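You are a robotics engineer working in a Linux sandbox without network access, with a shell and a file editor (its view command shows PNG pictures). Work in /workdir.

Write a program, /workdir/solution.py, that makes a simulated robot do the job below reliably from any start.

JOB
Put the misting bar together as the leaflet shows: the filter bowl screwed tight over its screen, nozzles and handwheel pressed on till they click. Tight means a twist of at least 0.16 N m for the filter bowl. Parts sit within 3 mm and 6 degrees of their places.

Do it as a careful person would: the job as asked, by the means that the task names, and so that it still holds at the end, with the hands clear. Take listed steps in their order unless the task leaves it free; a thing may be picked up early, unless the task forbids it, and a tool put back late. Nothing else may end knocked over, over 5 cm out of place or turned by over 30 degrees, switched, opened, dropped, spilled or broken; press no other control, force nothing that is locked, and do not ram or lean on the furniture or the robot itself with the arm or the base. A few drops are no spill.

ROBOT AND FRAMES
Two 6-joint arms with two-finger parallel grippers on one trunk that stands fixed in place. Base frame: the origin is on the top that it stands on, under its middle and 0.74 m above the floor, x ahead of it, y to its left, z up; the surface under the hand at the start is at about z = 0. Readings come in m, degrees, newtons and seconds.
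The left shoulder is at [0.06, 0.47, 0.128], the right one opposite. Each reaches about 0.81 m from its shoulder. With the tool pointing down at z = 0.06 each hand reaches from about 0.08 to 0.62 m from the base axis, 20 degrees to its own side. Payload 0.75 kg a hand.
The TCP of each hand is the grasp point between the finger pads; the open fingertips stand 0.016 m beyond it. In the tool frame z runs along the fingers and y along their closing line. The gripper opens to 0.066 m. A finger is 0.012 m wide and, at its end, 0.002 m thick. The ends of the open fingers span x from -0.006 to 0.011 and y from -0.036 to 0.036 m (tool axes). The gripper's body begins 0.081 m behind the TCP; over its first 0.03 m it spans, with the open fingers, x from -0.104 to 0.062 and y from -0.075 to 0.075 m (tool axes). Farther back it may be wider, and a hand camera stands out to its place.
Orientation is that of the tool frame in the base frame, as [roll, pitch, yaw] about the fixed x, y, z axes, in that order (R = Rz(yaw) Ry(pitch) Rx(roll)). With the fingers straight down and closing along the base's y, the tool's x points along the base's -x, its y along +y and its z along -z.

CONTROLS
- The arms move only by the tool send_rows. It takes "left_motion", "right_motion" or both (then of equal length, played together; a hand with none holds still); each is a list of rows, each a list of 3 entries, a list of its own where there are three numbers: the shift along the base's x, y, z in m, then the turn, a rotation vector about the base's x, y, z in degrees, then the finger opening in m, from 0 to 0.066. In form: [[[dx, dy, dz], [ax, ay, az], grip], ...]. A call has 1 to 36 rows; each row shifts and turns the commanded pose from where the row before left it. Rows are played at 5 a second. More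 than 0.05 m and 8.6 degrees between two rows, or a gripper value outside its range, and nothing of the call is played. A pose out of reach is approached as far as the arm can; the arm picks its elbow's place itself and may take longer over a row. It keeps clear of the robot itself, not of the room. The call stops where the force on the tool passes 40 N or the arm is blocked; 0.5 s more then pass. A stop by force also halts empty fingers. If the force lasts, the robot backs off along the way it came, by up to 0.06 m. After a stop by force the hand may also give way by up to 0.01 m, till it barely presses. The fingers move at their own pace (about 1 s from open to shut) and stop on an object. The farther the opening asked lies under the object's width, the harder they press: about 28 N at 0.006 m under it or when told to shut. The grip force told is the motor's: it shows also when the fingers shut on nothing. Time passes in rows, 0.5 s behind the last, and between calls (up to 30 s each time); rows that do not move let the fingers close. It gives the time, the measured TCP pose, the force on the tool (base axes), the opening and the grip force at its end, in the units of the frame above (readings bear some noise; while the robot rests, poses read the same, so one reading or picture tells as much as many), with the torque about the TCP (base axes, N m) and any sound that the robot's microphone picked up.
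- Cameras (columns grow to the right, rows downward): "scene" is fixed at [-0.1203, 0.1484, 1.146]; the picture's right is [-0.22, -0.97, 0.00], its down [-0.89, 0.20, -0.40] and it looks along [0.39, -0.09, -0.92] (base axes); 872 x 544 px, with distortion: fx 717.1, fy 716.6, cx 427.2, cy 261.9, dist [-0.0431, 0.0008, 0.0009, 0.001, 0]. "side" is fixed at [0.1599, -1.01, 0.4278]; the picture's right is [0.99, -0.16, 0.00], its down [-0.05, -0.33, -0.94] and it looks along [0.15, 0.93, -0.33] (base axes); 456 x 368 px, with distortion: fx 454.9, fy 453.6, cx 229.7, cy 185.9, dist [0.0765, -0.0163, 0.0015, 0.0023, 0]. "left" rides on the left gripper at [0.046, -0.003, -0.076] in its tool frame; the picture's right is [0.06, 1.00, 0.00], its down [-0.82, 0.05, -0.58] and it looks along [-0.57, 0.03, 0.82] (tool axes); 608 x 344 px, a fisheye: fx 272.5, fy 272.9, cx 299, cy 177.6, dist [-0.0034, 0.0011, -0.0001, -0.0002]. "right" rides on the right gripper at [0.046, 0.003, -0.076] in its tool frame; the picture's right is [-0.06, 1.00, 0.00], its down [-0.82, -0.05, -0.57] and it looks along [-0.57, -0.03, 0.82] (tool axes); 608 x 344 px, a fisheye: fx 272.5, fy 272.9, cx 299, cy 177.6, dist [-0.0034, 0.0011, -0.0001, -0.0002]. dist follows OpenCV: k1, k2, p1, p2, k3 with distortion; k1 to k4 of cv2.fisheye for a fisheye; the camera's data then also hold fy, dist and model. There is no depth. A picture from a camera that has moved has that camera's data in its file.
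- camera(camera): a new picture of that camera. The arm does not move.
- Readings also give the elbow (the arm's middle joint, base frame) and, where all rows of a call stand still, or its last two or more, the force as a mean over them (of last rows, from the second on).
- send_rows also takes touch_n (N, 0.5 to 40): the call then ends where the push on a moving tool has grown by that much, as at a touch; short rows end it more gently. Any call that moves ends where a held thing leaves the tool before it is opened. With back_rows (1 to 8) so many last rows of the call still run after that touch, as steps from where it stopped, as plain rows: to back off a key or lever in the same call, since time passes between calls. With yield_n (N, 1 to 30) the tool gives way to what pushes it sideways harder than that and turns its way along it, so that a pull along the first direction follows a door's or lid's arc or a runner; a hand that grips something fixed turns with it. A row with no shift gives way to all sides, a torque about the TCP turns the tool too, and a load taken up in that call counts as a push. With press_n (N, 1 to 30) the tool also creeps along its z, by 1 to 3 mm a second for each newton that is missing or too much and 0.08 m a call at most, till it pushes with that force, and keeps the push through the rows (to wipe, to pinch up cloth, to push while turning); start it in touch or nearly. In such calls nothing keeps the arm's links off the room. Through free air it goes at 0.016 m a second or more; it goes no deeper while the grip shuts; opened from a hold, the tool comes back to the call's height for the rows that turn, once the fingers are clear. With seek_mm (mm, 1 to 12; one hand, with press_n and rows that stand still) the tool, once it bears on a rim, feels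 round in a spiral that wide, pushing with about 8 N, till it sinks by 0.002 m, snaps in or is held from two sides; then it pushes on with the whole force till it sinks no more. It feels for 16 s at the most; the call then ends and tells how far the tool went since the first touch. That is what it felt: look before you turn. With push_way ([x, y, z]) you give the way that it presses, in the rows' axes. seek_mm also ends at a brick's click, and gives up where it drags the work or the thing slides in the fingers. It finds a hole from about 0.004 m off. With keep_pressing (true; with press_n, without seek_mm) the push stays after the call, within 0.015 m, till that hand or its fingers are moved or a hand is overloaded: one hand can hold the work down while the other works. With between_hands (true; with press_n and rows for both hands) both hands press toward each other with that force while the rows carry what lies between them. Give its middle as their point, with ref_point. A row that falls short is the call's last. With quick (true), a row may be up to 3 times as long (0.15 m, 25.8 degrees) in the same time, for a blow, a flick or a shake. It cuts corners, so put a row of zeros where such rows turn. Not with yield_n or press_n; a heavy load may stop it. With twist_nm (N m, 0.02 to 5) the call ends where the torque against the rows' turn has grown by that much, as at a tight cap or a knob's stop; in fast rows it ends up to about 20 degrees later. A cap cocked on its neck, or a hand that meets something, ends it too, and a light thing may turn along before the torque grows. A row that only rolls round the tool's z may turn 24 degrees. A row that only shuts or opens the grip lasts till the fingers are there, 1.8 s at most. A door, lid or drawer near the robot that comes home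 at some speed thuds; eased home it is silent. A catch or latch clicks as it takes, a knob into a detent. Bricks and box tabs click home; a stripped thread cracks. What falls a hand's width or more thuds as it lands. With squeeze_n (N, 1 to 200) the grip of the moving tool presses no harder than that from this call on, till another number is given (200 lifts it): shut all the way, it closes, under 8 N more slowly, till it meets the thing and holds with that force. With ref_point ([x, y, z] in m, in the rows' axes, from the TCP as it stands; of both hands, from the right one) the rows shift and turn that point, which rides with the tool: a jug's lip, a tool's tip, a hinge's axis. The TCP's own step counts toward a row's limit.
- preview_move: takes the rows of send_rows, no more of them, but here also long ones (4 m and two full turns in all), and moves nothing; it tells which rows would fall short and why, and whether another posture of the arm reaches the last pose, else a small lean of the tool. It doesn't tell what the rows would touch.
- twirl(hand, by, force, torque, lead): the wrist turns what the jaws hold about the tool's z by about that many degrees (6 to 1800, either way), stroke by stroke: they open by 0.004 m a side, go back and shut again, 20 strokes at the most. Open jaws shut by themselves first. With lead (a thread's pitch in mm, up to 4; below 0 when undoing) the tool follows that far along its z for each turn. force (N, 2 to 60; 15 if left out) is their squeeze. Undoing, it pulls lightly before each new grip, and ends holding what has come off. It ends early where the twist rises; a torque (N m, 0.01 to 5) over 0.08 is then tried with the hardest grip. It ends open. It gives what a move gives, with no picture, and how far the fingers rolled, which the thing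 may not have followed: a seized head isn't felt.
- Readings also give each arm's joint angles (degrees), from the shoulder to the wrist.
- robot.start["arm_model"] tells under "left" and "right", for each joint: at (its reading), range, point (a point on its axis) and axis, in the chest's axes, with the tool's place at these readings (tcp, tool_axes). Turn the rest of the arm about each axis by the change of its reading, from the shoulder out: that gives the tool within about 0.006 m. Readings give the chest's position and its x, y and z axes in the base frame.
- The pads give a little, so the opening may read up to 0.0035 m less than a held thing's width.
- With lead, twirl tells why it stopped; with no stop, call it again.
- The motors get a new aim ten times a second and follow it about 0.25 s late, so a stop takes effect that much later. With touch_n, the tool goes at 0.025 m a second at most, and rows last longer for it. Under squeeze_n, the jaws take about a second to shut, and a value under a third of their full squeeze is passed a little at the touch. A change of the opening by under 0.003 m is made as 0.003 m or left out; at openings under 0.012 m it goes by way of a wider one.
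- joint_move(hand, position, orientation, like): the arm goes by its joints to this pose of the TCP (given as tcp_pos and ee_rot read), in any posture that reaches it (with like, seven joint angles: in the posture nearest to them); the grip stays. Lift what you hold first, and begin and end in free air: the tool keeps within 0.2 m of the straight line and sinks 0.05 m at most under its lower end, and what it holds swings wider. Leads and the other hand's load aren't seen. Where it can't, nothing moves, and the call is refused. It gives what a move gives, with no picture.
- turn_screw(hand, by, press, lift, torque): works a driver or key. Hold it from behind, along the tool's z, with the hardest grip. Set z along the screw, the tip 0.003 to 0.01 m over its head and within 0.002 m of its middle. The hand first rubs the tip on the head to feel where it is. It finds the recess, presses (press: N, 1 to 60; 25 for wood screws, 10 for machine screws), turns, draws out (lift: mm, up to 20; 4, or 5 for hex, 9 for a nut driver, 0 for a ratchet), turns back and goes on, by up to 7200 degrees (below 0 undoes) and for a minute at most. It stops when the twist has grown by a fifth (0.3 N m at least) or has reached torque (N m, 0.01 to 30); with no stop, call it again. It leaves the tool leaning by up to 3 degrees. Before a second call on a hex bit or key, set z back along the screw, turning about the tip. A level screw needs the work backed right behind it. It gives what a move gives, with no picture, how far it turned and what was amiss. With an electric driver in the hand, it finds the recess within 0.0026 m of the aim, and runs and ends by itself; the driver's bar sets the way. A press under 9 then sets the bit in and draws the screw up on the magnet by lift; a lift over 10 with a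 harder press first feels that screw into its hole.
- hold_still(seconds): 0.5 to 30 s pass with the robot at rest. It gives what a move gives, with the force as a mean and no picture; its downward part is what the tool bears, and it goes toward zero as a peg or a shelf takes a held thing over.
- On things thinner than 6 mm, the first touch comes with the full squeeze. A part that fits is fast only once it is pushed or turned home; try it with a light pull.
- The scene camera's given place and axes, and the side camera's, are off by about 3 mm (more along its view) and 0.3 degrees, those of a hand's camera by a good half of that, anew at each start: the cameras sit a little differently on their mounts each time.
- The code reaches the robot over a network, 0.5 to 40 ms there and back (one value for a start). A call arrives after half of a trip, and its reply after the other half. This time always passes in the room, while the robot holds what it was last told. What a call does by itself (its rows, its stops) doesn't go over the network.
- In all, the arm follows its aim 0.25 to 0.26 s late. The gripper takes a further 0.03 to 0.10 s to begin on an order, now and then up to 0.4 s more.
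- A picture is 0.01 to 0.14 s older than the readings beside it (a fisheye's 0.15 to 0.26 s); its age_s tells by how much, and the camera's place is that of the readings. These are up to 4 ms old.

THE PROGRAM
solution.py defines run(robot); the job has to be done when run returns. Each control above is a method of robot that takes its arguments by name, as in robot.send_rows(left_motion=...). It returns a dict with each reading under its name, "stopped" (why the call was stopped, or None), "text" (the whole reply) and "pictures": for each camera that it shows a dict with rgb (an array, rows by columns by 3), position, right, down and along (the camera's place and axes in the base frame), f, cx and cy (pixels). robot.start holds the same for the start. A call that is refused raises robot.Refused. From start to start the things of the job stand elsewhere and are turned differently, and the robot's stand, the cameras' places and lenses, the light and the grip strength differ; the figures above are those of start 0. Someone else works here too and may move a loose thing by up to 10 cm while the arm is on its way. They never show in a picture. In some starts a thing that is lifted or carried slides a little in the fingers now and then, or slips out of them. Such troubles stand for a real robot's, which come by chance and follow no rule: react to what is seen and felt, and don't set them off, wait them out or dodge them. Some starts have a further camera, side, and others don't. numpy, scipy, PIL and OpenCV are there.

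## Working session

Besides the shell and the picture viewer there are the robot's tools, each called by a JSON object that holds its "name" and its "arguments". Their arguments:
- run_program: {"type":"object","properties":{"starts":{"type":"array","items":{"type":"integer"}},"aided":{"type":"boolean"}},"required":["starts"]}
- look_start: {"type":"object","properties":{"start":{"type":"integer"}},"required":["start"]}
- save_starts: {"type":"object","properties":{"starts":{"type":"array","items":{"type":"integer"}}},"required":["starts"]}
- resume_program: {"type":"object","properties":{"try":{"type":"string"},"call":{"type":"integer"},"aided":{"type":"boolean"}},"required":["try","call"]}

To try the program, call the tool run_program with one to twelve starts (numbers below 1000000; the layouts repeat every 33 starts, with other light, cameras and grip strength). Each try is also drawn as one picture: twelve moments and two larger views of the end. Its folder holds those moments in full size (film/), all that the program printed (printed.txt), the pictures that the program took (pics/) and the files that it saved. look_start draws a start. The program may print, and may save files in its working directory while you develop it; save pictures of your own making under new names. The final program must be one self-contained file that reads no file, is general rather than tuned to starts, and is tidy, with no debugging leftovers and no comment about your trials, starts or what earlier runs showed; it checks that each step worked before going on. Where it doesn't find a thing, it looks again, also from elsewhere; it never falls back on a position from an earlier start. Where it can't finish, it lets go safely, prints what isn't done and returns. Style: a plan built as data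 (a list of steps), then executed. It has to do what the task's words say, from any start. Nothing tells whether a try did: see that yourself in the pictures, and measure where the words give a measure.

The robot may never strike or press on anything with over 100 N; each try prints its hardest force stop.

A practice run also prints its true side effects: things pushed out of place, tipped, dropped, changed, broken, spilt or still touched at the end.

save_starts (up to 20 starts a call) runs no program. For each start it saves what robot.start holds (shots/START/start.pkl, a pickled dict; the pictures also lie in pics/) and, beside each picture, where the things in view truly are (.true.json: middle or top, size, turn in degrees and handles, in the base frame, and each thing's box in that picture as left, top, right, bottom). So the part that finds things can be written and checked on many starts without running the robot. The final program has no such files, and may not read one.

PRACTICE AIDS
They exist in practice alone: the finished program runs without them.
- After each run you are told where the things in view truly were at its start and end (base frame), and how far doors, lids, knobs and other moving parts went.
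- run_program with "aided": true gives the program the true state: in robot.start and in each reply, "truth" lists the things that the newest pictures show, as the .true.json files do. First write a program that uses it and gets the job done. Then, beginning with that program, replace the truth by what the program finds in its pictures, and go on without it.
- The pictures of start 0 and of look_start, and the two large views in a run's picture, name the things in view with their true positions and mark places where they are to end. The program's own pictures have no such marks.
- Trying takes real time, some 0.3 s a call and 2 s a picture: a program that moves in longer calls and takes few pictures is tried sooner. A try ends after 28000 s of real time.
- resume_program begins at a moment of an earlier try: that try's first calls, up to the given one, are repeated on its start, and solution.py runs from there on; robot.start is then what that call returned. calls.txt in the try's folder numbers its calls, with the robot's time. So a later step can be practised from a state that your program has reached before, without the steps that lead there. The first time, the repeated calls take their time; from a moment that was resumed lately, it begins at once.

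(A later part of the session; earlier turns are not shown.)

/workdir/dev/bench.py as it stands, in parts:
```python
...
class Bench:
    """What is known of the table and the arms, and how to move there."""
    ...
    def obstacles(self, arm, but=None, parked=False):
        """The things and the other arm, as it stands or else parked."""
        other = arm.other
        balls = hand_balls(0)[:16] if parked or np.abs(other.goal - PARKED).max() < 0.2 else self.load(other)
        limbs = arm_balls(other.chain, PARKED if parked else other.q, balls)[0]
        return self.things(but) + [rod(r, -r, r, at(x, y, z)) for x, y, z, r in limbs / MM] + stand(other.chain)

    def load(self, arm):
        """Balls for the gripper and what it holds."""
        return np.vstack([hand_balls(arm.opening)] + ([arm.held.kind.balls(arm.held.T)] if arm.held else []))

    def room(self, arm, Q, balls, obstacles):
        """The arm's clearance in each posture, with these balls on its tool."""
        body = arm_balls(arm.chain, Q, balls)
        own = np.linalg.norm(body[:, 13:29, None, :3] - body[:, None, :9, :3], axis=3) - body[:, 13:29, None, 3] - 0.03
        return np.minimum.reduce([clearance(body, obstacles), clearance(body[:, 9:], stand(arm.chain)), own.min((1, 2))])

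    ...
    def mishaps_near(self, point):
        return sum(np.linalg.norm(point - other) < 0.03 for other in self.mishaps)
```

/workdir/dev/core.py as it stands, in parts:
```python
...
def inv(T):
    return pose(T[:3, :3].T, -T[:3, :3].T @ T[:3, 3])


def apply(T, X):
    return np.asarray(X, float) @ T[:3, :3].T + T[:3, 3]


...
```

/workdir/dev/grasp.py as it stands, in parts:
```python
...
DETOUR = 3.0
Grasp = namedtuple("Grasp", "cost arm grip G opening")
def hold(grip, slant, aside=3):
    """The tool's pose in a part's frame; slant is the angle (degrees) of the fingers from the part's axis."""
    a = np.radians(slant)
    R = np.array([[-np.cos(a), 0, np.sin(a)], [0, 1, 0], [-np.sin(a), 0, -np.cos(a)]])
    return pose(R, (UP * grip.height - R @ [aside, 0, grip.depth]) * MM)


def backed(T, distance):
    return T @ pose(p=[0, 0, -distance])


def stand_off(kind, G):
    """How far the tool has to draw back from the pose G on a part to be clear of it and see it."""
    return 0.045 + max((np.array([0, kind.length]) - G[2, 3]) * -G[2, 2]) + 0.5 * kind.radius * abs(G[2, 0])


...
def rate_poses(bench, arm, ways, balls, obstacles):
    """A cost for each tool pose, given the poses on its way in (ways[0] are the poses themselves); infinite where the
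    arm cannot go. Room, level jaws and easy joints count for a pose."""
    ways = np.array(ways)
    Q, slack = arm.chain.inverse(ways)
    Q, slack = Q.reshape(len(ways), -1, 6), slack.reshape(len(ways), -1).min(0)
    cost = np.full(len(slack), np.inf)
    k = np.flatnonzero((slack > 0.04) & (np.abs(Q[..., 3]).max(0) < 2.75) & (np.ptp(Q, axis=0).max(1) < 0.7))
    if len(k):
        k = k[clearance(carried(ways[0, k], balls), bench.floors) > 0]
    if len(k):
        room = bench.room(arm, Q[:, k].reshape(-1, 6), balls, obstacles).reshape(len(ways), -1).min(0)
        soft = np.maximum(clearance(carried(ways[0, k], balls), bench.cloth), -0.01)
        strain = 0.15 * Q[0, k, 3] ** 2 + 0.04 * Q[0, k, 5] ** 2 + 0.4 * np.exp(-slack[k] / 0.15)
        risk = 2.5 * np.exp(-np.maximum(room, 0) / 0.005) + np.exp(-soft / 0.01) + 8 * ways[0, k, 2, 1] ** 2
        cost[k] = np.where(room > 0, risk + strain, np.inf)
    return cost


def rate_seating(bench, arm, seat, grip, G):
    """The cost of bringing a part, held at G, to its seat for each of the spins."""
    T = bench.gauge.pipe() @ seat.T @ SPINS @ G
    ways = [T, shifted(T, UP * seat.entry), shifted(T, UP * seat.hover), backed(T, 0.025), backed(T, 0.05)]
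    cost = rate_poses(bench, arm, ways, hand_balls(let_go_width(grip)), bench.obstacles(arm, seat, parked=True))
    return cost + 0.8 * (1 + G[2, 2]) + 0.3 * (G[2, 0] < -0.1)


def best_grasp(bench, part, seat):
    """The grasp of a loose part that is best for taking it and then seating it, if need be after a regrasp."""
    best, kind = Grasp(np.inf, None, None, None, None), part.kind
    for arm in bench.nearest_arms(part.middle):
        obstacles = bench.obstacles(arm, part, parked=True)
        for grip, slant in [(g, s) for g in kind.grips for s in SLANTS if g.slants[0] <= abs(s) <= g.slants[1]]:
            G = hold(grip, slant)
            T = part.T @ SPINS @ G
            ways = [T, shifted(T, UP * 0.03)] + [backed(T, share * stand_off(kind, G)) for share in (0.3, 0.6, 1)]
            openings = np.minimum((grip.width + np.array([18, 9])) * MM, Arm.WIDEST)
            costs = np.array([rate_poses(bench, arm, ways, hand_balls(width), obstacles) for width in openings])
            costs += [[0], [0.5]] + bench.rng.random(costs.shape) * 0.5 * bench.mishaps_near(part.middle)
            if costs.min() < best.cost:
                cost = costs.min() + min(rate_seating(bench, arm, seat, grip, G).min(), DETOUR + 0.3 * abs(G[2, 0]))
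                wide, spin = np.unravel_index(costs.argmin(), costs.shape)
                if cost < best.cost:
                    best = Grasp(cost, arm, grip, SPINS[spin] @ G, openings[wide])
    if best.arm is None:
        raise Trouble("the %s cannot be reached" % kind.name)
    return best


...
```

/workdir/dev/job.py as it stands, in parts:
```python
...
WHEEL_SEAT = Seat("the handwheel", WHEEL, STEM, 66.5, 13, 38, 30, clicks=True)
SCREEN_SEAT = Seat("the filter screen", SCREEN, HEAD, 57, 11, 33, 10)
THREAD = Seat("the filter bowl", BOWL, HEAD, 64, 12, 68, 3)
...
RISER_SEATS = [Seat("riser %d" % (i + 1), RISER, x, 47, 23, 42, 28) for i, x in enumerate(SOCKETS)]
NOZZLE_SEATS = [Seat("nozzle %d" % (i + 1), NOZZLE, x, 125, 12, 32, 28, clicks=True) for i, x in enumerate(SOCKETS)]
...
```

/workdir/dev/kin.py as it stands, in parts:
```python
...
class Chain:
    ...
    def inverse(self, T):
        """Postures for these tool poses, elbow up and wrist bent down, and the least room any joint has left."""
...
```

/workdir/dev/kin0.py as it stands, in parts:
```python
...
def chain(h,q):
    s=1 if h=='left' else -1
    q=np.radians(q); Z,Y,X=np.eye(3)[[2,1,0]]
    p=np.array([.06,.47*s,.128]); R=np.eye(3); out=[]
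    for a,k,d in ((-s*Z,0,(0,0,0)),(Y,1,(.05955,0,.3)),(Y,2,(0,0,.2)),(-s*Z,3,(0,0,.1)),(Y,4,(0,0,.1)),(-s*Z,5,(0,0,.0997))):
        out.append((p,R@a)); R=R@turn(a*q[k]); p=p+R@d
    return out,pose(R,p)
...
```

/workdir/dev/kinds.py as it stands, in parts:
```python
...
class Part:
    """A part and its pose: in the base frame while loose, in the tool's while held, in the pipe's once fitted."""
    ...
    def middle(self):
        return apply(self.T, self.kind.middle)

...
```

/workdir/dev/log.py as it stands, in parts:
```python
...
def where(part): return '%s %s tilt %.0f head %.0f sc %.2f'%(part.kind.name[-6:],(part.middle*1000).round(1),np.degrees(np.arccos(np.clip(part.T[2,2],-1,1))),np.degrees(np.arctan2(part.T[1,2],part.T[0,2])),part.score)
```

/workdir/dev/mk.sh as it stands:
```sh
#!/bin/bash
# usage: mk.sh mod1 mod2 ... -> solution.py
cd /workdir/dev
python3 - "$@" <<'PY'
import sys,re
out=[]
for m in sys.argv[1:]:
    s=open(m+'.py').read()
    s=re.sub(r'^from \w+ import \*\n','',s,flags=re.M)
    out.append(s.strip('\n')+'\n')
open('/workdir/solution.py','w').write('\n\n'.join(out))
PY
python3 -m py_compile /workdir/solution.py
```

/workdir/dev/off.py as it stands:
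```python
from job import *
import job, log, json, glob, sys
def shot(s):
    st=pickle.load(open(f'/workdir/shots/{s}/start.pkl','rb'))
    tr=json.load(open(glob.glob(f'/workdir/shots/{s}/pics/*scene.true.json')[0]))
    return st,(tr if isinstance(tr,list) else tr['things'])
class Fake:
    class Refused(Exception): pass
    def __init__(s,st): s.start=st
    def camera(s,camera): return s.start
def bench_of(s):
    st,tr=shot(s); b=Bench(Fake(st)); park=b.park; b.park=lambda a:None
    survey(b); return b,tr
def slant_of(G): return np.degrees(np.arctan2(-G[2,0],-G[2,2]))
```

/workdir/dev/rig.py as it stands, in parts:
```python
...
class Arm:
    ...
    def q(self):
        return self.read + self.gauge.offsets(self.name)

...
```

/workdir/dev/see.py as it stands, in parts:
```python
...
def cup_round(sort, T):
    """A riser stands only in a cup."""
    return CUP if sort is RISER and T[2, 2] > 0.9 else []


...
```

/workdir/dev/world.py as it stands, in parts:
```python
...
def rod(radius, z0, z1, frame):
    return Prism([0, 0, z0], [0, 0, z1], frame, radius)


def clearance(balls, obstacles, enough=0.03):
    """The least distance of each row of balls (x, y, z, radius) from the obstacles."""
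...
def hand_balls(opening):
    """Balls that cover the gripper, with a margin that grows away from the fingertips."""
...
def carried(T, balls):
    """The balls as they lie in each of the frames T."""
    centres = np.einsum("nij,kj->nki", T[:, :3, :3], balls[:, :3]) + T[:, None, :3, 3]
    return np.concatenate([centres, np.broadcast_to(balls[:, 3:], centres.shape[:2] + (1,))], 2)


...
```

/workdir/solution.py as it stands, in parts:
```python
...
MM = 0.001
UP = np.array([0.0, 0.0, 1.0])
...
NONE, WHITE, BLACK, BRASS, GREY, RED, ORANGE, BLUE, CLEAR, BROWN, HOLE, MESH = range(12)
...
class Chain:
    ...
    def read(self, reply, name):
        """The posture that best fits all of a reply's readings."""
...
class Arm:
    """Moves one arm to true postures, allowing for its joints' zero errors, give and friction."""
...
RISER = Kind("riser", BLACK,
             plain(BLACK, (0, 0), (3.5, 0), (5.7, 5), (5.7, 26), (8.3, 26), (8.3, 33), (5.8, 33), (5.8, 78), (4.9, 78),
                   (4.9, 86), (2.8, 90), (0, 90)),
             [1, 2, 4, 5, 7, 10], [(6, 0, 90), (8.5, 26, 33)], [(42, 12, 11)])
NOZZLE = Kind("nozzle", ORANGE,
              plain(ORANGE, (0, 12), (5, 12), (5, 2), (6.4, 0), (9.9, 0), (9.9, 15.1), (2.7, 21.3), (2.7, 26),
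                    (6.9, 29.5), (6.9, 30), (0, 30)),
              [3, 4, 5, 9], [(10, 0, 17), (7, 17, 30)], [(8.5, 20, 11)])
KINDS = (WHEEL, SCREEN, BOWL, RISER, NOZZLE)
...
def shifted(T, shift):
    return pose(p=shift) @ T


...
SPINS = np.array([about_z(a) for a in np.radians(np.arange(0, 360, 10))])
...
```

```bash
cd /workdir/dev && cat > t_plan2.py <<'EOF'
from off import *
W={**pickle.load(open('w0.pkl','rb')),**pickle.load(open('w1.pkl','rb'))}
K={k.name:k for k in KINDS}
def world(s):
    st,tr=shot(s); b=Bench(Fake(st)); w=W[s]
    b.gauge.x=w['x']; b.gauge.pipe_guess=w['guess']; b.leaflet=w['leaflet']; b.boards=w['boards']; b.cloth=w['cloth']; b.loose=[Part(K[n],T) for n,T in w['loose']]
    return b
if __name__=='__main__':
  for s in map(int,sys.argv[1:]):
    if s not in W: continue
    b=world(s); line='%2d'%s; t0=time.time()
    for seat in [WHEEL_SEAT,SCREEN_SEAT,THREAD]+RISER_SEATS+NOZZLE_SEATS:
        P=[p for p in b.loose if p.kind is seat.kind]
        if P:
            p=P[0]
            try:
                g=best_grasp(b,p,seat); c=rate_seating(b,g.arm,seat,g.grip,g.G).min()
                line+=' %s%s%d:%.1f%s'%(seat.kind.name.split()[-1][0],g.arm.name[0].upper(),round(slant_of(g.G)),g.cost-min(c,DETOUR),'+%.1f'%c if c<DETOUR else '+DET')
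            except Trouble: line+=' %s:NONE%s'%(seat.kind.name.split()[-1][0],p.middle.round(2))
            b.loose.remove(p)
            if cup_round(p.kind,p.T): b.cups.append(rod(13,0,16,p.T))
        b.fitted[seat]=Part(seat.kind,seat.T)
    print(line,'%.0fs'%(time.time()-t0),flush=True)
EOF
export OMP_NUM_THREADS=1 OPENBLAS_NUM_THREADS=1
python3 t_plan2.py $(seq 0 16) > o0.txt 2>&1 & python3 t_plan2.py $(seq 17 32) > o1.txt 2>&1; wait; cat o0.txt o1.txt
```

```text
 0 hL0:0.1+0.2 sL0:0.1+0.1 bL0:0.1+0.3 rR0:0.2+0.4 rR0:0.2+0.3 rR0:0.1+0.3 rR0:0.1+0.3 nR75:0.3+2.1 2s
 1 hL0:0.1+0.2 sL0:0.1+0.1 bL0:0.1+0.3 rR0:0.2+0.3 rR0:0.2+0.3 rR0:0.1+0.3 rR0:0.1+0.3 nR-90:0.7+2.1 n:NONE[ 0.45 -0.26  0.01] nR-60:0.4+1.2 nR-75:0.1+1.4 2s
 2 hL0:0.1+0.2 sL0:0.1+0.1 bL0:0.1+0.3 rR0:0.2+0.3 rR0:0.2+0.3 rR0:0.1+0.3 rR0:0.1+0.3 nR-75:0.3+1.5 nR-30:0.7+0.8 nR110:0.1+2.8 nR-75:0.5+1.4 2s
 3 hL0:0.1+0.2 sL0:0.1+0.1 bL0:0.1+0.3 rR0:0.2+0.3 rR0:0.1+0.3 rR0:0.1+0.3 rR0:0.1+0.3 n:NONE[ 0.57 -0.26  0.01] nR-45:0.6+1.0 nR-60:0.2+1.2 nR-45:0.9+1.0 2s
 4 hL0:0.1+0.2 sL0:0.1+0.1 bL0:0.1+0.3 rR0:0.2+0.3 rR0:0.1+0.3 rR0:0.1+0.3 rR0:0.1+0.3 nR90:0.1+2.5 nR-90:1.4+1.9 n:NONE[ 0.47 -0.32  0.01] nR-90:0.3+1.8 2s
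 5 hL0:0.6+0.2 bL0:0.1+0.3 rR0:0.1+0.3 rR0:0.1+0.3 rR0:0.1+0.3 rR0:0.1+0.3 nR-60:0.4+1.4 nR-75:0.3+1.6 nR130:0.9+DET nR-90:1.1+1.8 2s
 7 hL0:0.1+0.2 sL0:0.1+0.1 bL0:0.1+0.3 rR0:0.2+0.3 rR0:0.1+0.3 rR0:0.1+0.3 rR0:0.1+0.3 n:NONE[ 0.54 -0.26  0.01] nR-45:0.5+1.0 nR-60:0.2+1.2 nR-75:0.6+1.4 2s
 9 hL0:0.1+0.2 sL0:0.1+0.1 bL0:0.1+0.3 rR0:0.2+0.4 rR0:0.1+0.3 rR0:0.1+0.3 rR0:0.1+0.3 nR-45:0.6+1.6 nR-60:0.3+1.3 nR-75:0.2+1.5 nR-45:0.4+1.0 2s
10 hL0:0.1+0.2 sL0:0.1+0.1 bL0:0.1+0.3 nR-60:0.2+1.3 nL-45:0.8+1.0 nR-90:0.2+1.8 1s
11 hL0:0.1+0.2 sL0:0.1+0.1 bL0:0.1+0.3 rR0:0.1+0.3 rR0:0.1+0.3 rR0:0.1+0.3 rR0:0.1+0.3 nR0:0.1+0.7 nR-45:0.3+1.0 nR-75:0.6+1.5 nR-90:1.2+1.8 2s
12 hL-30:0.2+0.4 sL0:0.1+0.1 bL0:0.1+0.3 rR0:0.2+0.3 rR0:0.2+0.3 rR0:0.1+0.3 rR0:0.1+0.3 nR-75:0.4+1.5 nR-45:0.4+1.0 nR-75:1.7+1.4 nR60:0.1+1.6 2s
13 rR0:0.1+0.3 rR0:0.1+0.3 rR0:0.1+0.3 rR0:0.1+0.3 nR-60:0.6+1.4 nR-60:0.8+1.2 nR-45:0.6+1.0 nR90:0.1+2.2 1s
14 hL0:0.1+0.2 sL0:0.1+0.1 bL0:0.1+0.3 rR0:0.2+0.3 rR0:0.1+0.3 rR0:0.1+0.3 rR0:0.1+0.3 nR-60:0.3+1.3 nR-45:0.5+1.0 nR-45:0.4+1.0 nR-90:0.7+1.8 2s
15 hL-15:0.1+0.2 sL0:0.1+0.1 bL0:0.1+0.3 rR0:0.2+0.3 rR0:0.1+0.3 rR0:0.1+0.3 rR0:0.1+0.3 nL-45:0.2+1.0 n:NONE[ 0.45 -0.35  0.01] nR60:0.1+1.7 2s
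17 hL0:0.1+0.2 sL0:0.1+0.1 bL0:0.1+0.3 rR0:0.1+0.3 rR0:0.1+0.3 rR0:0.1+0.3 nR75:0.2+2.3 nR-45:0.4+1.0 nR75:0.1+1.9 nR-60:0.4+1.2 2s
18 hL0:0.1+0.2 sL0:0.4+0.1 bL-45:0.4+0.7 rR0:0.2+0.3 rR0:0.1+0.3 rR0:0.1+0.3 nR-90:0.2+2.0 nR-45:0.4+1.0 n:NONE[ 0.28 -0.28  0.01] nR-60:0.3+1.2 2s
19 hL0:0.1+0.2 sL0:0.1+0.1 bL0:0.1+0.3 rR0:0.2+0.4 rR0:0.2+0.3 rR0:0.1+0.3 rR0:0.1+0.3 nR90:3.5+DET nR-60:0.3+1.2 nL-45:0.3+1.1 nR75:3.2+1.9 2s
20 hL0:0.1+0.2 sL0:0.1+0.1 bL0:0.1+0.3 rR0:0.2+0.3 rR0:0.1+0.3 rR0:0.1+0.3 nR-60:0.3+1.2 n:NONE[ 0.34 -0.44  0.01] nR-45:0.6+1.0 nR-45:2.6+1.0 2s
21 hL0:0.1+0.3 sL0:0.1+0.1 bL0:0.1+0.3 rR0:0.1+0.3 rR0:0.1+0.3 rR0:0.2+0.3 rR0:0.1+0.3 nR-60:0.4+2.0 nR-75:0.5+1.6 nR-60:0.7+1.2 nR-60:0.4+1.2 2s
22 hL0:0.1+0.2 sL0:0.1+0.1 bL0:0.1+0.3 rR0:0.2+0.3 rR0:0.1+0.3 rR0:0.1+0.3 rR0:0.1+0.3 nR-75:0.2+1.6 nR-60:0.3+1.3 nR-75:0.1+1.5 nR-60:0.4+1.2 2s
24 hL0:0.1+0.2 bL0:0.1+0.3 rR0:0.1+0.3 rR0:0.2+0.3 rR0:0.1+0.3 rR0:0.1+0.3 nR-45:0.3+1.0 nL75:0.4+DET nR-75:0.9+1.4 nR-90:0.8+1.7 2s
25 hL-15:0.1+0.2 sL0:0.1+0.1 bL0:0.1+0.3 rR0:0.2+0.3 rR0:0.1+0.3 rR0:0.1+0.3 rR0:0.1+0.3 nR-45:1.7+1.0 nR-75:0.2+1.5 nR-45:0.3+1.0 nR-75:1.5+1.4 2s
26 hL-15:0.1+0.2 sL0:0.1+0.1 bL0:0.1+0.3 rR0:0.1+0.3 rR0:0.1+0.3 rR0:0.1+0.3 rR0:0.1+0.3 nR110:0.4+DET nR-60:0.4+1.3 nR-90:0.1+1.9 2s
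27 hL0:0.1+0.2 sL0:0.1+0.1 bL0:0.1+0.3 rR0:0.2+0.3 rR0:0.1+0.3 rR0:0.1+0.3 nR-60:0.2+1.3 nR-90:1.7+1.8 nR-45:0.5+1.0 2s
28 hL0:0.1+0.2 rR0:0.2+0.3 rR0:0.1+0.3 rR0:0.1+0.3 rR0:0.1+0.3 nR-45:0.4+1.0 nR-90:0.1+1.9 1s
29 hL0:0.4+0.2 sL0:0.1+0.1 bL0:0.1+0.3 rR0:0.2+0.3 rR0:0.1+0.3 rR0:0.1+0.3 rR0:0.1+0.3 nR-60:0.3+1.2 nR-45:0.3+1.0 nR-75:0.3+1.5 nR90:0.9+2.2 2s
30 hL0:0.1+0.2 sL0:0.1+0.1 bL0:0.1+0.3 rR0:0.2+0.3 rR0:0.1+0.3 rR0:0.1+0.3 rR0:0.1+0.3 nR-90:0.3+1.9 nR-90:0.2+1.8 nR-45:0.5+1.0 nR-30:1.3+0.8 2s
31 hL0:0.1+0.2 sL0:0.1+0.1 bL-15:0.3+0.4 rR0:0.2+0.3 rR0:0.1+0.3 rR0:0.1+0.3 nR-45:0.5+1.1 nR-75:0.2+1.5 nR-75:0.2+1.5 nR-45:1.4+1.0 2s
32 hL0:0.1+0.2 sL0:0.1+0.1 bL0:0.1+0.3 rR0:0.2+0.3 rR0:0.1+0.3 rR0:0.1+0.3 rR0:0.1+0.3 n:NONE[ 0.52 -0.26  0.01] nR-90:2.0+1.8 nR-60:0.4+1.2 nR-45:3.1+1.0 2s
```

```bash
cd /workdir/dev && cat > t3.py <<'EOF'
from t_plan2 import *
for s,xy in ((1,(.45,-.26)),(3,(.57,-.26)),(4,(.47,-.32)),(7,(.54,-.26)),(15,(.45,-.35)),(18,(.28,-.28)),(20,(.34,-.44)),(32,(.52,-.26))):
    b=world(s); p=min([p for p in b.loose if p.kind is NOZZLE],key=lambda p:np.linalg.norm(p.middle[:2]-xy)); tr=shot(s)[1]
    t=min([t for t in tr if 'nozzle' in t['name']],key=lambda t:np.linalg.norm(np.array(t['centre'][:2])-xy))
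    B=min(b.boards,key=lambda T:np.linalg.norm(T[:3,3]-p.middle))
    print(s,where(p),t['centre'],t['yaw'],t.get('tilt'),'in board',apply(inv(B),p.middle)*1000, [ (apply(inv(B),q.middle)*1000)[:2].round().tolist() for q in b.loose if q.kind is RISER])
EOF
python3 t3.py
```

```text
1 nozzle [ 451.7 -257.5   11.1] tilt 80 head -125 sc 1.00 [0.453, -0.25, 0.013] -18.0 115 in board [  60.15 -107.35   11.14] [[-79.0, -45.0], [-27.0, -45.0], [25.0, -46.0], [77.0, -46.0]]
3 nozzle [ 566.2 -263.8    9.9] tilt 90 head 160 sc 1.00 [0.565, -0.265, 0.01] 158.0 90 in board [  49.79 -225.04    9.89] [[-78.0, -46.0], [25.0, -45.0], [-27.0, -45.0], [77.0, -45.0]]
4 nozzle [ 466.6 -317.3    8.7] tilt 89 head -0 sc 1.00 [0.462, -0.318, 0.018] -1.0 90 in board [  -0.1  -102.32    8.65] [[-27.0, -44.0], [-80.0, -44.0], [77.0, -44.0], [25.0, -44.0]]
7 nozzle [ 538.4 -257.2    9.9] tilt 91 head 30 sc 1.00 [0.537, -0.256, 0.01] 32.0 90 in board [  56.79 -196.04    9.86] [[-80.0, -44.0], [-27.0, -44.0], [24.0, -44.0], [76.0, -45.0]]
15 nozzle [ 452.1 -351.2    9.6] tilt 79 head -137 sc 1.00 [0.451, -0.346, 0.012] -46.0 79 in board [ -34.25 -112.01    9.55] [[-79.0, -44.0], [25.0, -45.0], [-27.0, -45.0], [77.0, -45.0]]
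18 nozzle [ 280.7 -277.4   10. ] tilt 81 head 28 sc 1.00 [0.284, -0.275, 0.012] 124.0 79 in board [ 88.89 106.05   9.99] [[-79.0, -45.0], [25.0, -46.0], [-27.0, -45.0]]
20 nozzle [ 343.9 -444.9    9.8] tilt 90 head -19 sc 1.00 [0.346, -0.445, 0.01] -107.0 90 in board [-130.57   -7.06    9.84] [[-78.0, -45.0], [25.0, -46.0], [-26.0, -46.0]]
32 nozzle [ 523.1 -258.3    9.8] tilt 90 head -29 sc 1.00 [0.525, -0.258, 0.01] -31.0 90 in board [  56.85 -183.56    9.85] [[-78.0, -44.0], [25.0, -44.0], [-27.0, -44.0], [77.0, -44.0]]
```

```bash
cd /workdir/dev && cat > t3.py <<'EOF'
from t_plan2 import *
for s,xy in ((3,(.57,-.26)),(7,(.54,-.26)),(20,(.34,-.44)),(32,(.52,-.26))):
    b=world(s); p=min([p for p in b.loose if p.kind is NOZZLE],key=lambda p:np.linalg.norm(p.middle[:2]-xy))
    b.loose=[q for q in b.loose if q.kind is NOZZLE]
    print(s,where(p),'in leaflet',apply(inv(b.leaflet),p.middle)*1000,[where(q) for q in b.loose if q is not p and np.linalg.norm(q.middle-p.middle)<.08])
    arm=b.arms[1]; ob=b.obstacles(arm,p,True); balls=hand_balls(.029)
    for sl in (-130,-110,-90,-75,-60,-45,45,60,75,90,110,130):
        T=p.T@SPINS@hold(NOZZLE.grips[0],sl); Q,slack=arm.chain.inverse(T); fl=clearance(carried(T,balls),b.floors); room=b.room(arm,Q,balls,ob)
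        k=np.flatnonzero((slack>.04)&(fl>-.002))
        print('  ',sl,' '.join('%d:f%.1f/r%.0f'%(i*10,fl[i]*1000,room[i]*1000) for i in k))
EOF
python3 t3.py; python3 - <<'EOF'
import cv2,numpy as np,glob
ims=[]
for s in (3,7,32,20):
    im=cv2.imread(glob.glob(f'/workdir/shots/{s}/pics/*scene.png')[0]); ims.append(cv2.resize(im,(780,487)))
cv2.imwrite('/workdir/dev/a.png',np.vstack([np.hstack(ims[:2]),np.hstack(ims[2:])]))
EOF
```

```text
3 nozzle [ 566.2 -263.8    9.9] tilt 90 head 160 sc 1.00 in leaflet [  31.68 -270.04    9.89] []
   -130 
   -110 170:f-1.0/r10
   -90 170:f0.2/r-3 180:f3.0/r-21 190:f0.2/r-38
   -75 170:f-0.8/r-13 180:f2.0/r-31 190:f-0.8/r-47
   -60 170:f-1.5/r-24 180:f1.3/r-40 190:f-1.5/r-54
   -45 170:f-1.7/r-35 180:f1.1/r-48 190:f-1.7/r-58
   45 
   60 0:f1.4/r-43 10:f-1.4/r-56 350:f-1.4/r-28
   75 0:f2.0/r-34 10:f-0.8/r-50 350:f-0.8/r-17
   90 0:f3.0/r-25 10:f0.2/r-42 350:f0.2/r-6
   110 350:f-1.1/r7
   130 
7 nozzle [ 538.4 -257.2    9.9] tilt 91 head 30 sc 1.00 in leaflet [   4.77 -261.      9.86] []
   -130 190:f-1.4/r29
   -110 180:f1.9/r-2 190:f-0.9/r10
   -90 190:f0.3/r-10
   -75 190:f-0.8/r-25
   -60 
   -45 
   45 
   60 
   75 0:f2.0/r-46 10:f-0.7/r-31 350:f-0.7/r-69
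   90 0:f3.0/r-33 10:f0.3/r-15 350:f0.4/r-50
   110 0:f1.8/r-9 10:f-0.9/r4 350:f-0.9/r-30
   130 10:f-1.6/r27
20 nozzle [ 343.9 -444.9    9.8] tilt 90 head -19 sc 1.00 in leaflet [-185.23 -448.75    9.84] []
   -130 190:f-1.6/r13
   -110 190:f-1.1/r30
   -90 180:f-0.3/r30 190:f-0.9/r30
   -75 170:f-1.6/r30 180:f-0.7/r30
   -60 170:f-1.5/r30 180:f-0.9/r30
   -45 170:f-1.7/r30 180:f-0.2/r30
   45 
   60 0:f-1.0/r30 10:f-1.4/r30 350:f-1.4/r30
   75 0:f-0.7/r30 10:f-0.8/r30 350:f-1.8/r30
   90 0:f-0.3/r30 10:f-1.0/r30
   110 10:f-1.2/r30
   130 10:f-1.7/r17
32 nozzle [ 523.1 -258.3    9.8] tilt 90 head -29 sc 1.00 in leaflet [  -5.97 -261.83    9.85] []
   -130 170:f-1.6/r-40 180:f1.2/r-29 190:f-1.6/r-18
   -110 170:f-1.1/r-59 180:f1.7/r-44 190:f-1.0/r-28
   -90 170:f0.2/r-53 180:f3.0/r-37 190:f0.3/r-20
   -75 170:f-0.8/r-39 180:f1.9/r-23 190:f-0.8/r-6
   -60 170:f-1.5/r-25 180:f1.2/r-10 190:f-1.5/r7
   -45 190:f-1.7/r17
   45 
   60 0:f1.3/r-6 10:f-1.4/r10 350:f-1.4/r-20
   75 0:f2.0/r-19 10:f-0.8/r-2 350:f-0.8/r-34
   90 0:f3.0/r-33 10:f0.3/r-15 350:f0.2/r-48
   110 0:f1.6/r-40 10:f-1.1/r-26 350:f-1.1/r-55
   130 0:f1.1/r-31 10:f-1.7/r-20 350:f-1.7/r-43
```

View /workdir/dev/a.png

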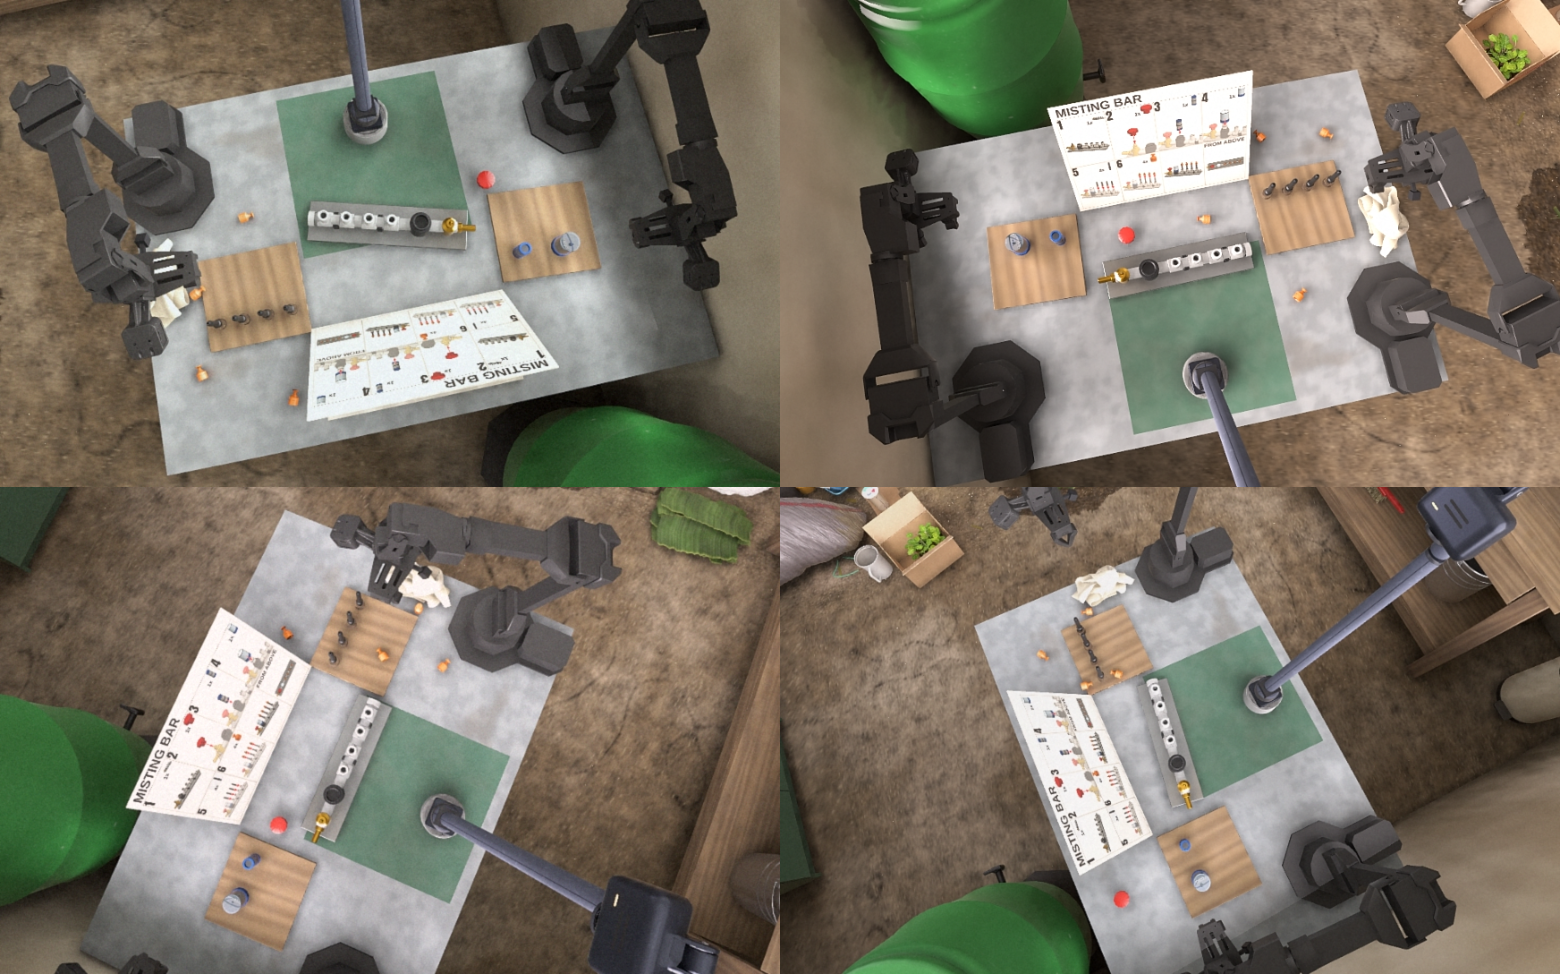

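```bash
cd /workdir/dev && python3 - <<'EOF'
s=open('grasp.py').read()
s=s.replace('''        k = k[clearance(carried(ways[0, k], balls), bench.floors) > 0]
    if len(k):
''','''        cost[k] = -clearance(carried(ways[0, k], balls), bench.floors, 0.5 * MM) / MM + 0.5
        k, cost[k[cost[k] > 3]] = k[cost[k] <= 3], np.inf
    if len(k):
''')
s=s.replace("cost[k] = np.where(room > 0, risk + strain, np.inf)","cost[k] += np.where(room > 0, risk + strain, np.inf)")
s=s.replace('''            G = hold(grip, slant)
            T = part.T @ SPINS @ G
            ways = [T, shifted(T, UP * 0.03)] + [backed(T, share * stand_off(kind, G)) for share in (0.3, 0.6, 1)]
            openings = np.minimum((grip.width + np.array([18, 9])) * MM, Arm.WIDEST)
            costs = np.array([rate_poses(bench, arm, ways, hand_balls(width), obstacles) for width in openings])
            costs += [[0], [0.5]] + bench.rng.random(costs.shape) * 0.5 * bench.mishaps_near(part.middle)
            if costs.min() < best.cost:
                cost = costs.min() + min(rate_seating(bench, arm, seat, grip, G).min(), DETOUR + 0.3 * abs(G[2, 0]))
                wide, spin = np.unravel_index(costs.argmin(), costs.shape)
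                if cost < best.cost:
                    best = Grasp(cost, arm, grip, SPINS[spin] @ G, openings[wide])
''','''            G = hold(grip, slant)
            onward = min(rate_seating(bench, arm, seat, grip, G).min(), DETOUR + 0.2 * abs(G[2, 2]))
            for play, short, penalty in ((18, 0, 0), (9, 0, 0.5), (14, 2.5, 0.8), (7, 2.5, 1.4)):
                if onward + penalty < best.cost:
                    T, opening = part.T @ SPINS @ backed(G, short * MM), min((grip.width + play) * MM, Arm.WIDEST)
                    ways = [T, shifted(T, UP * 0.03)] + [backed(T, k * stand_off(kind, G)) for k in (0.3, 0.6, 1)]
                    cost = rate_poses(bench, arm, ways, hand_balls(opening), obstacles) + onward + penalty
                    cost += bench.rng.random() * 0.8 * bench.mishaps_near(part.middle)
                    if cost.min() < best.cost:
                        best = Grasp(cost.min(), arm, grip, inv(part.T) @ T[cost.argmin()], opening)
''')
open('grasp.py','w').write(s)
s=open('world.py').read()
open('world.py','w').write(s)
EOF
export OMP_NUM_THREADS=1 OPENBLAS_NUM_THREADS=1
python3 t_plan2.py 1 3 4 7 15 18 19 20 32 | sed 's/ hL.*rR0:0.1+0.3//'
./mk.sh core log track shapes kin world rig kinds see bench look grasp job wrap; wc ../solution.py
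```

```text
 1 nR-90:0.7+2.1 nR-60:2.2+1.3 nR-60:0.4+1.2 nR-75:0.1+1.4 2s
 3 nR-60:4.0+1.2 nR-45:0.6+1.0 nR-60:0.2+1.2 nR-60:1.1+1.2 2s
 4 nR90:0.1+2.5 nR-90:1.4+1.9 nR-60:4.9+1.3 nR-90:0.3+1.8 3s
 7 nR-110:1.8+DET nR-45:0.5+1.0 nR-60:0.2+1.2 nR-75:0.6+1.4 2s
15 nL-45:0.2+1.0 nR-75:1.5+1.5 nR60:0.1+1.7 2s
18 nR-90:0.2+2.0 nR-45:0.4+1.0 nR-90:1.3+1.8 nR-60:0.3+1.2 2s
19 nR-30:3.1+0.9 nR-60:0.3+1.2 nL-45:0.3+1.1 nR-45:2.3+1.0 2s
20 nR-60:0.3+1.2 nR-45:3.9+1.0 nR-45:0.6+1.0 nR-45:2.6+1.0 2s
32 nR60:1.6+1.7 nR-90:2.0+1.8 nR-60:0.4+1.2 nR-30:3.0+0.8 2s
  2061  12983 100175 ../solution.py
```

{"name": "run_program", "arguments": {"starts": [0]}}

```text
start 0: the program ran to its end; ended at 1386 s after 758 calls; force stops 0; side effects: none; picture: runs/018_start0/film.png
truly, at the start (base frame, m): misting pipe middle [0.309, 0.015, 0.04], turned -86.0 degrees; black riser middle [0.435, -0.237, 0.053], turned -90.0 degrees; black riser middle [0.435, -0.289, 0.053], turned -90.0 degrees; black riser middle [0.435, -0.341, 0.053], turned -90.0 degrees; black riser middle [0.435, -0.393, 0.053], turned -90.0 degrees; filter screen middle [0.43, 0.265, 0.037], turned -90.0 degrees; orange mist nozzle middle [0.168, -0.244, 0.01], turned 127.0 degrees; orange mist nozzle middle [0.501, -0.48, 0.01], turned 104.0 degrees; orange mist nozzle middle [0.407, -0.138, 0.01], turned 46.0 degrees; orange mist nozzle middle [0.243, -0.244, 0.01], turned 162.0 degrees; filter bowl middle [0.43, 0.36, 0.04], turned 180.0 degrees; red handwheel middle [0.331, 0.402, 0.022], turned 57.0 degrees; seed cloth middle [0.326, -0.501, 0.024], its own corners [[0.227, -0.481, 0.014], [0.301, -0.509, 0.001], [0.419, -0.518, 0.001], [0.319, -0.46, 0.038]], 14% lying open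; parts board middle [0.39, -0.315, 0.012], turned -90.0 degrees; parts board middle [0.39, 0.33, 0.004], turned -90.0 degrees
truly, at the end (base frame, m): misting pipe middle [0.309, 0.015, 0.04], turned -86.0 degrees; black riser middle [0.312, -0.032, 0.092], turned -87.0 degrees; black riser middle [0.316, -0.08, 0.092], turned -89.0 degrees; black riser middle [0.319, -0.128, 0.092], turned -16.0 degrees; black riser middle [0.309, 0.016, 0.092], turned 69.0 degrees; filter screen middle [0.304, 0.077, 0.085], turned -116.0 degrees; orange mist nozzle middle [0.316, -0.08, 0.142], turned 175.0 degrees; orange mist nozzle middle [0.312, -0.032, 0.142], turned -109.0 degrees; orange mist nozzle middle [0.309, 0.016, 0.142], turned -157.0 degrees; orange mist nozzle middle [0.319, -0.128, 0.142], turned 76.0 degrees; filter bowl middle [0.304, 0.077, 0.088], turned 150.0 degrees; red handwheel middle [0.3, 0.139, 0.081], turned 11.0 degrees; seed cloth middle [0.326, -0.501, 0.024], its own corners [[0.227, -0.481, 0.014], [0.301, -0.509, 0.001], [0.419, -0.518, 0.001], [0.319, -0.46, 0.038]], 14% lying open; parts board middle [0.39, 0.33, 0.004], turned -90.0 degrees; parts board middle [0.388, -0.316, 0.012], turned -90.0 degrees
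754 s push riser 4 into its socket: riser 4 does not go home
938 s press nozzle 1 on: nozzle 1 does not go home
1088 s press nozzle 2 on: nozzle 2 does not go home
1160 s press nozzle 3 on: the nozzle is not where it was
1273 s press nozzle 3 on: nozzle 3 does not go home
The misting bar is put together.
```

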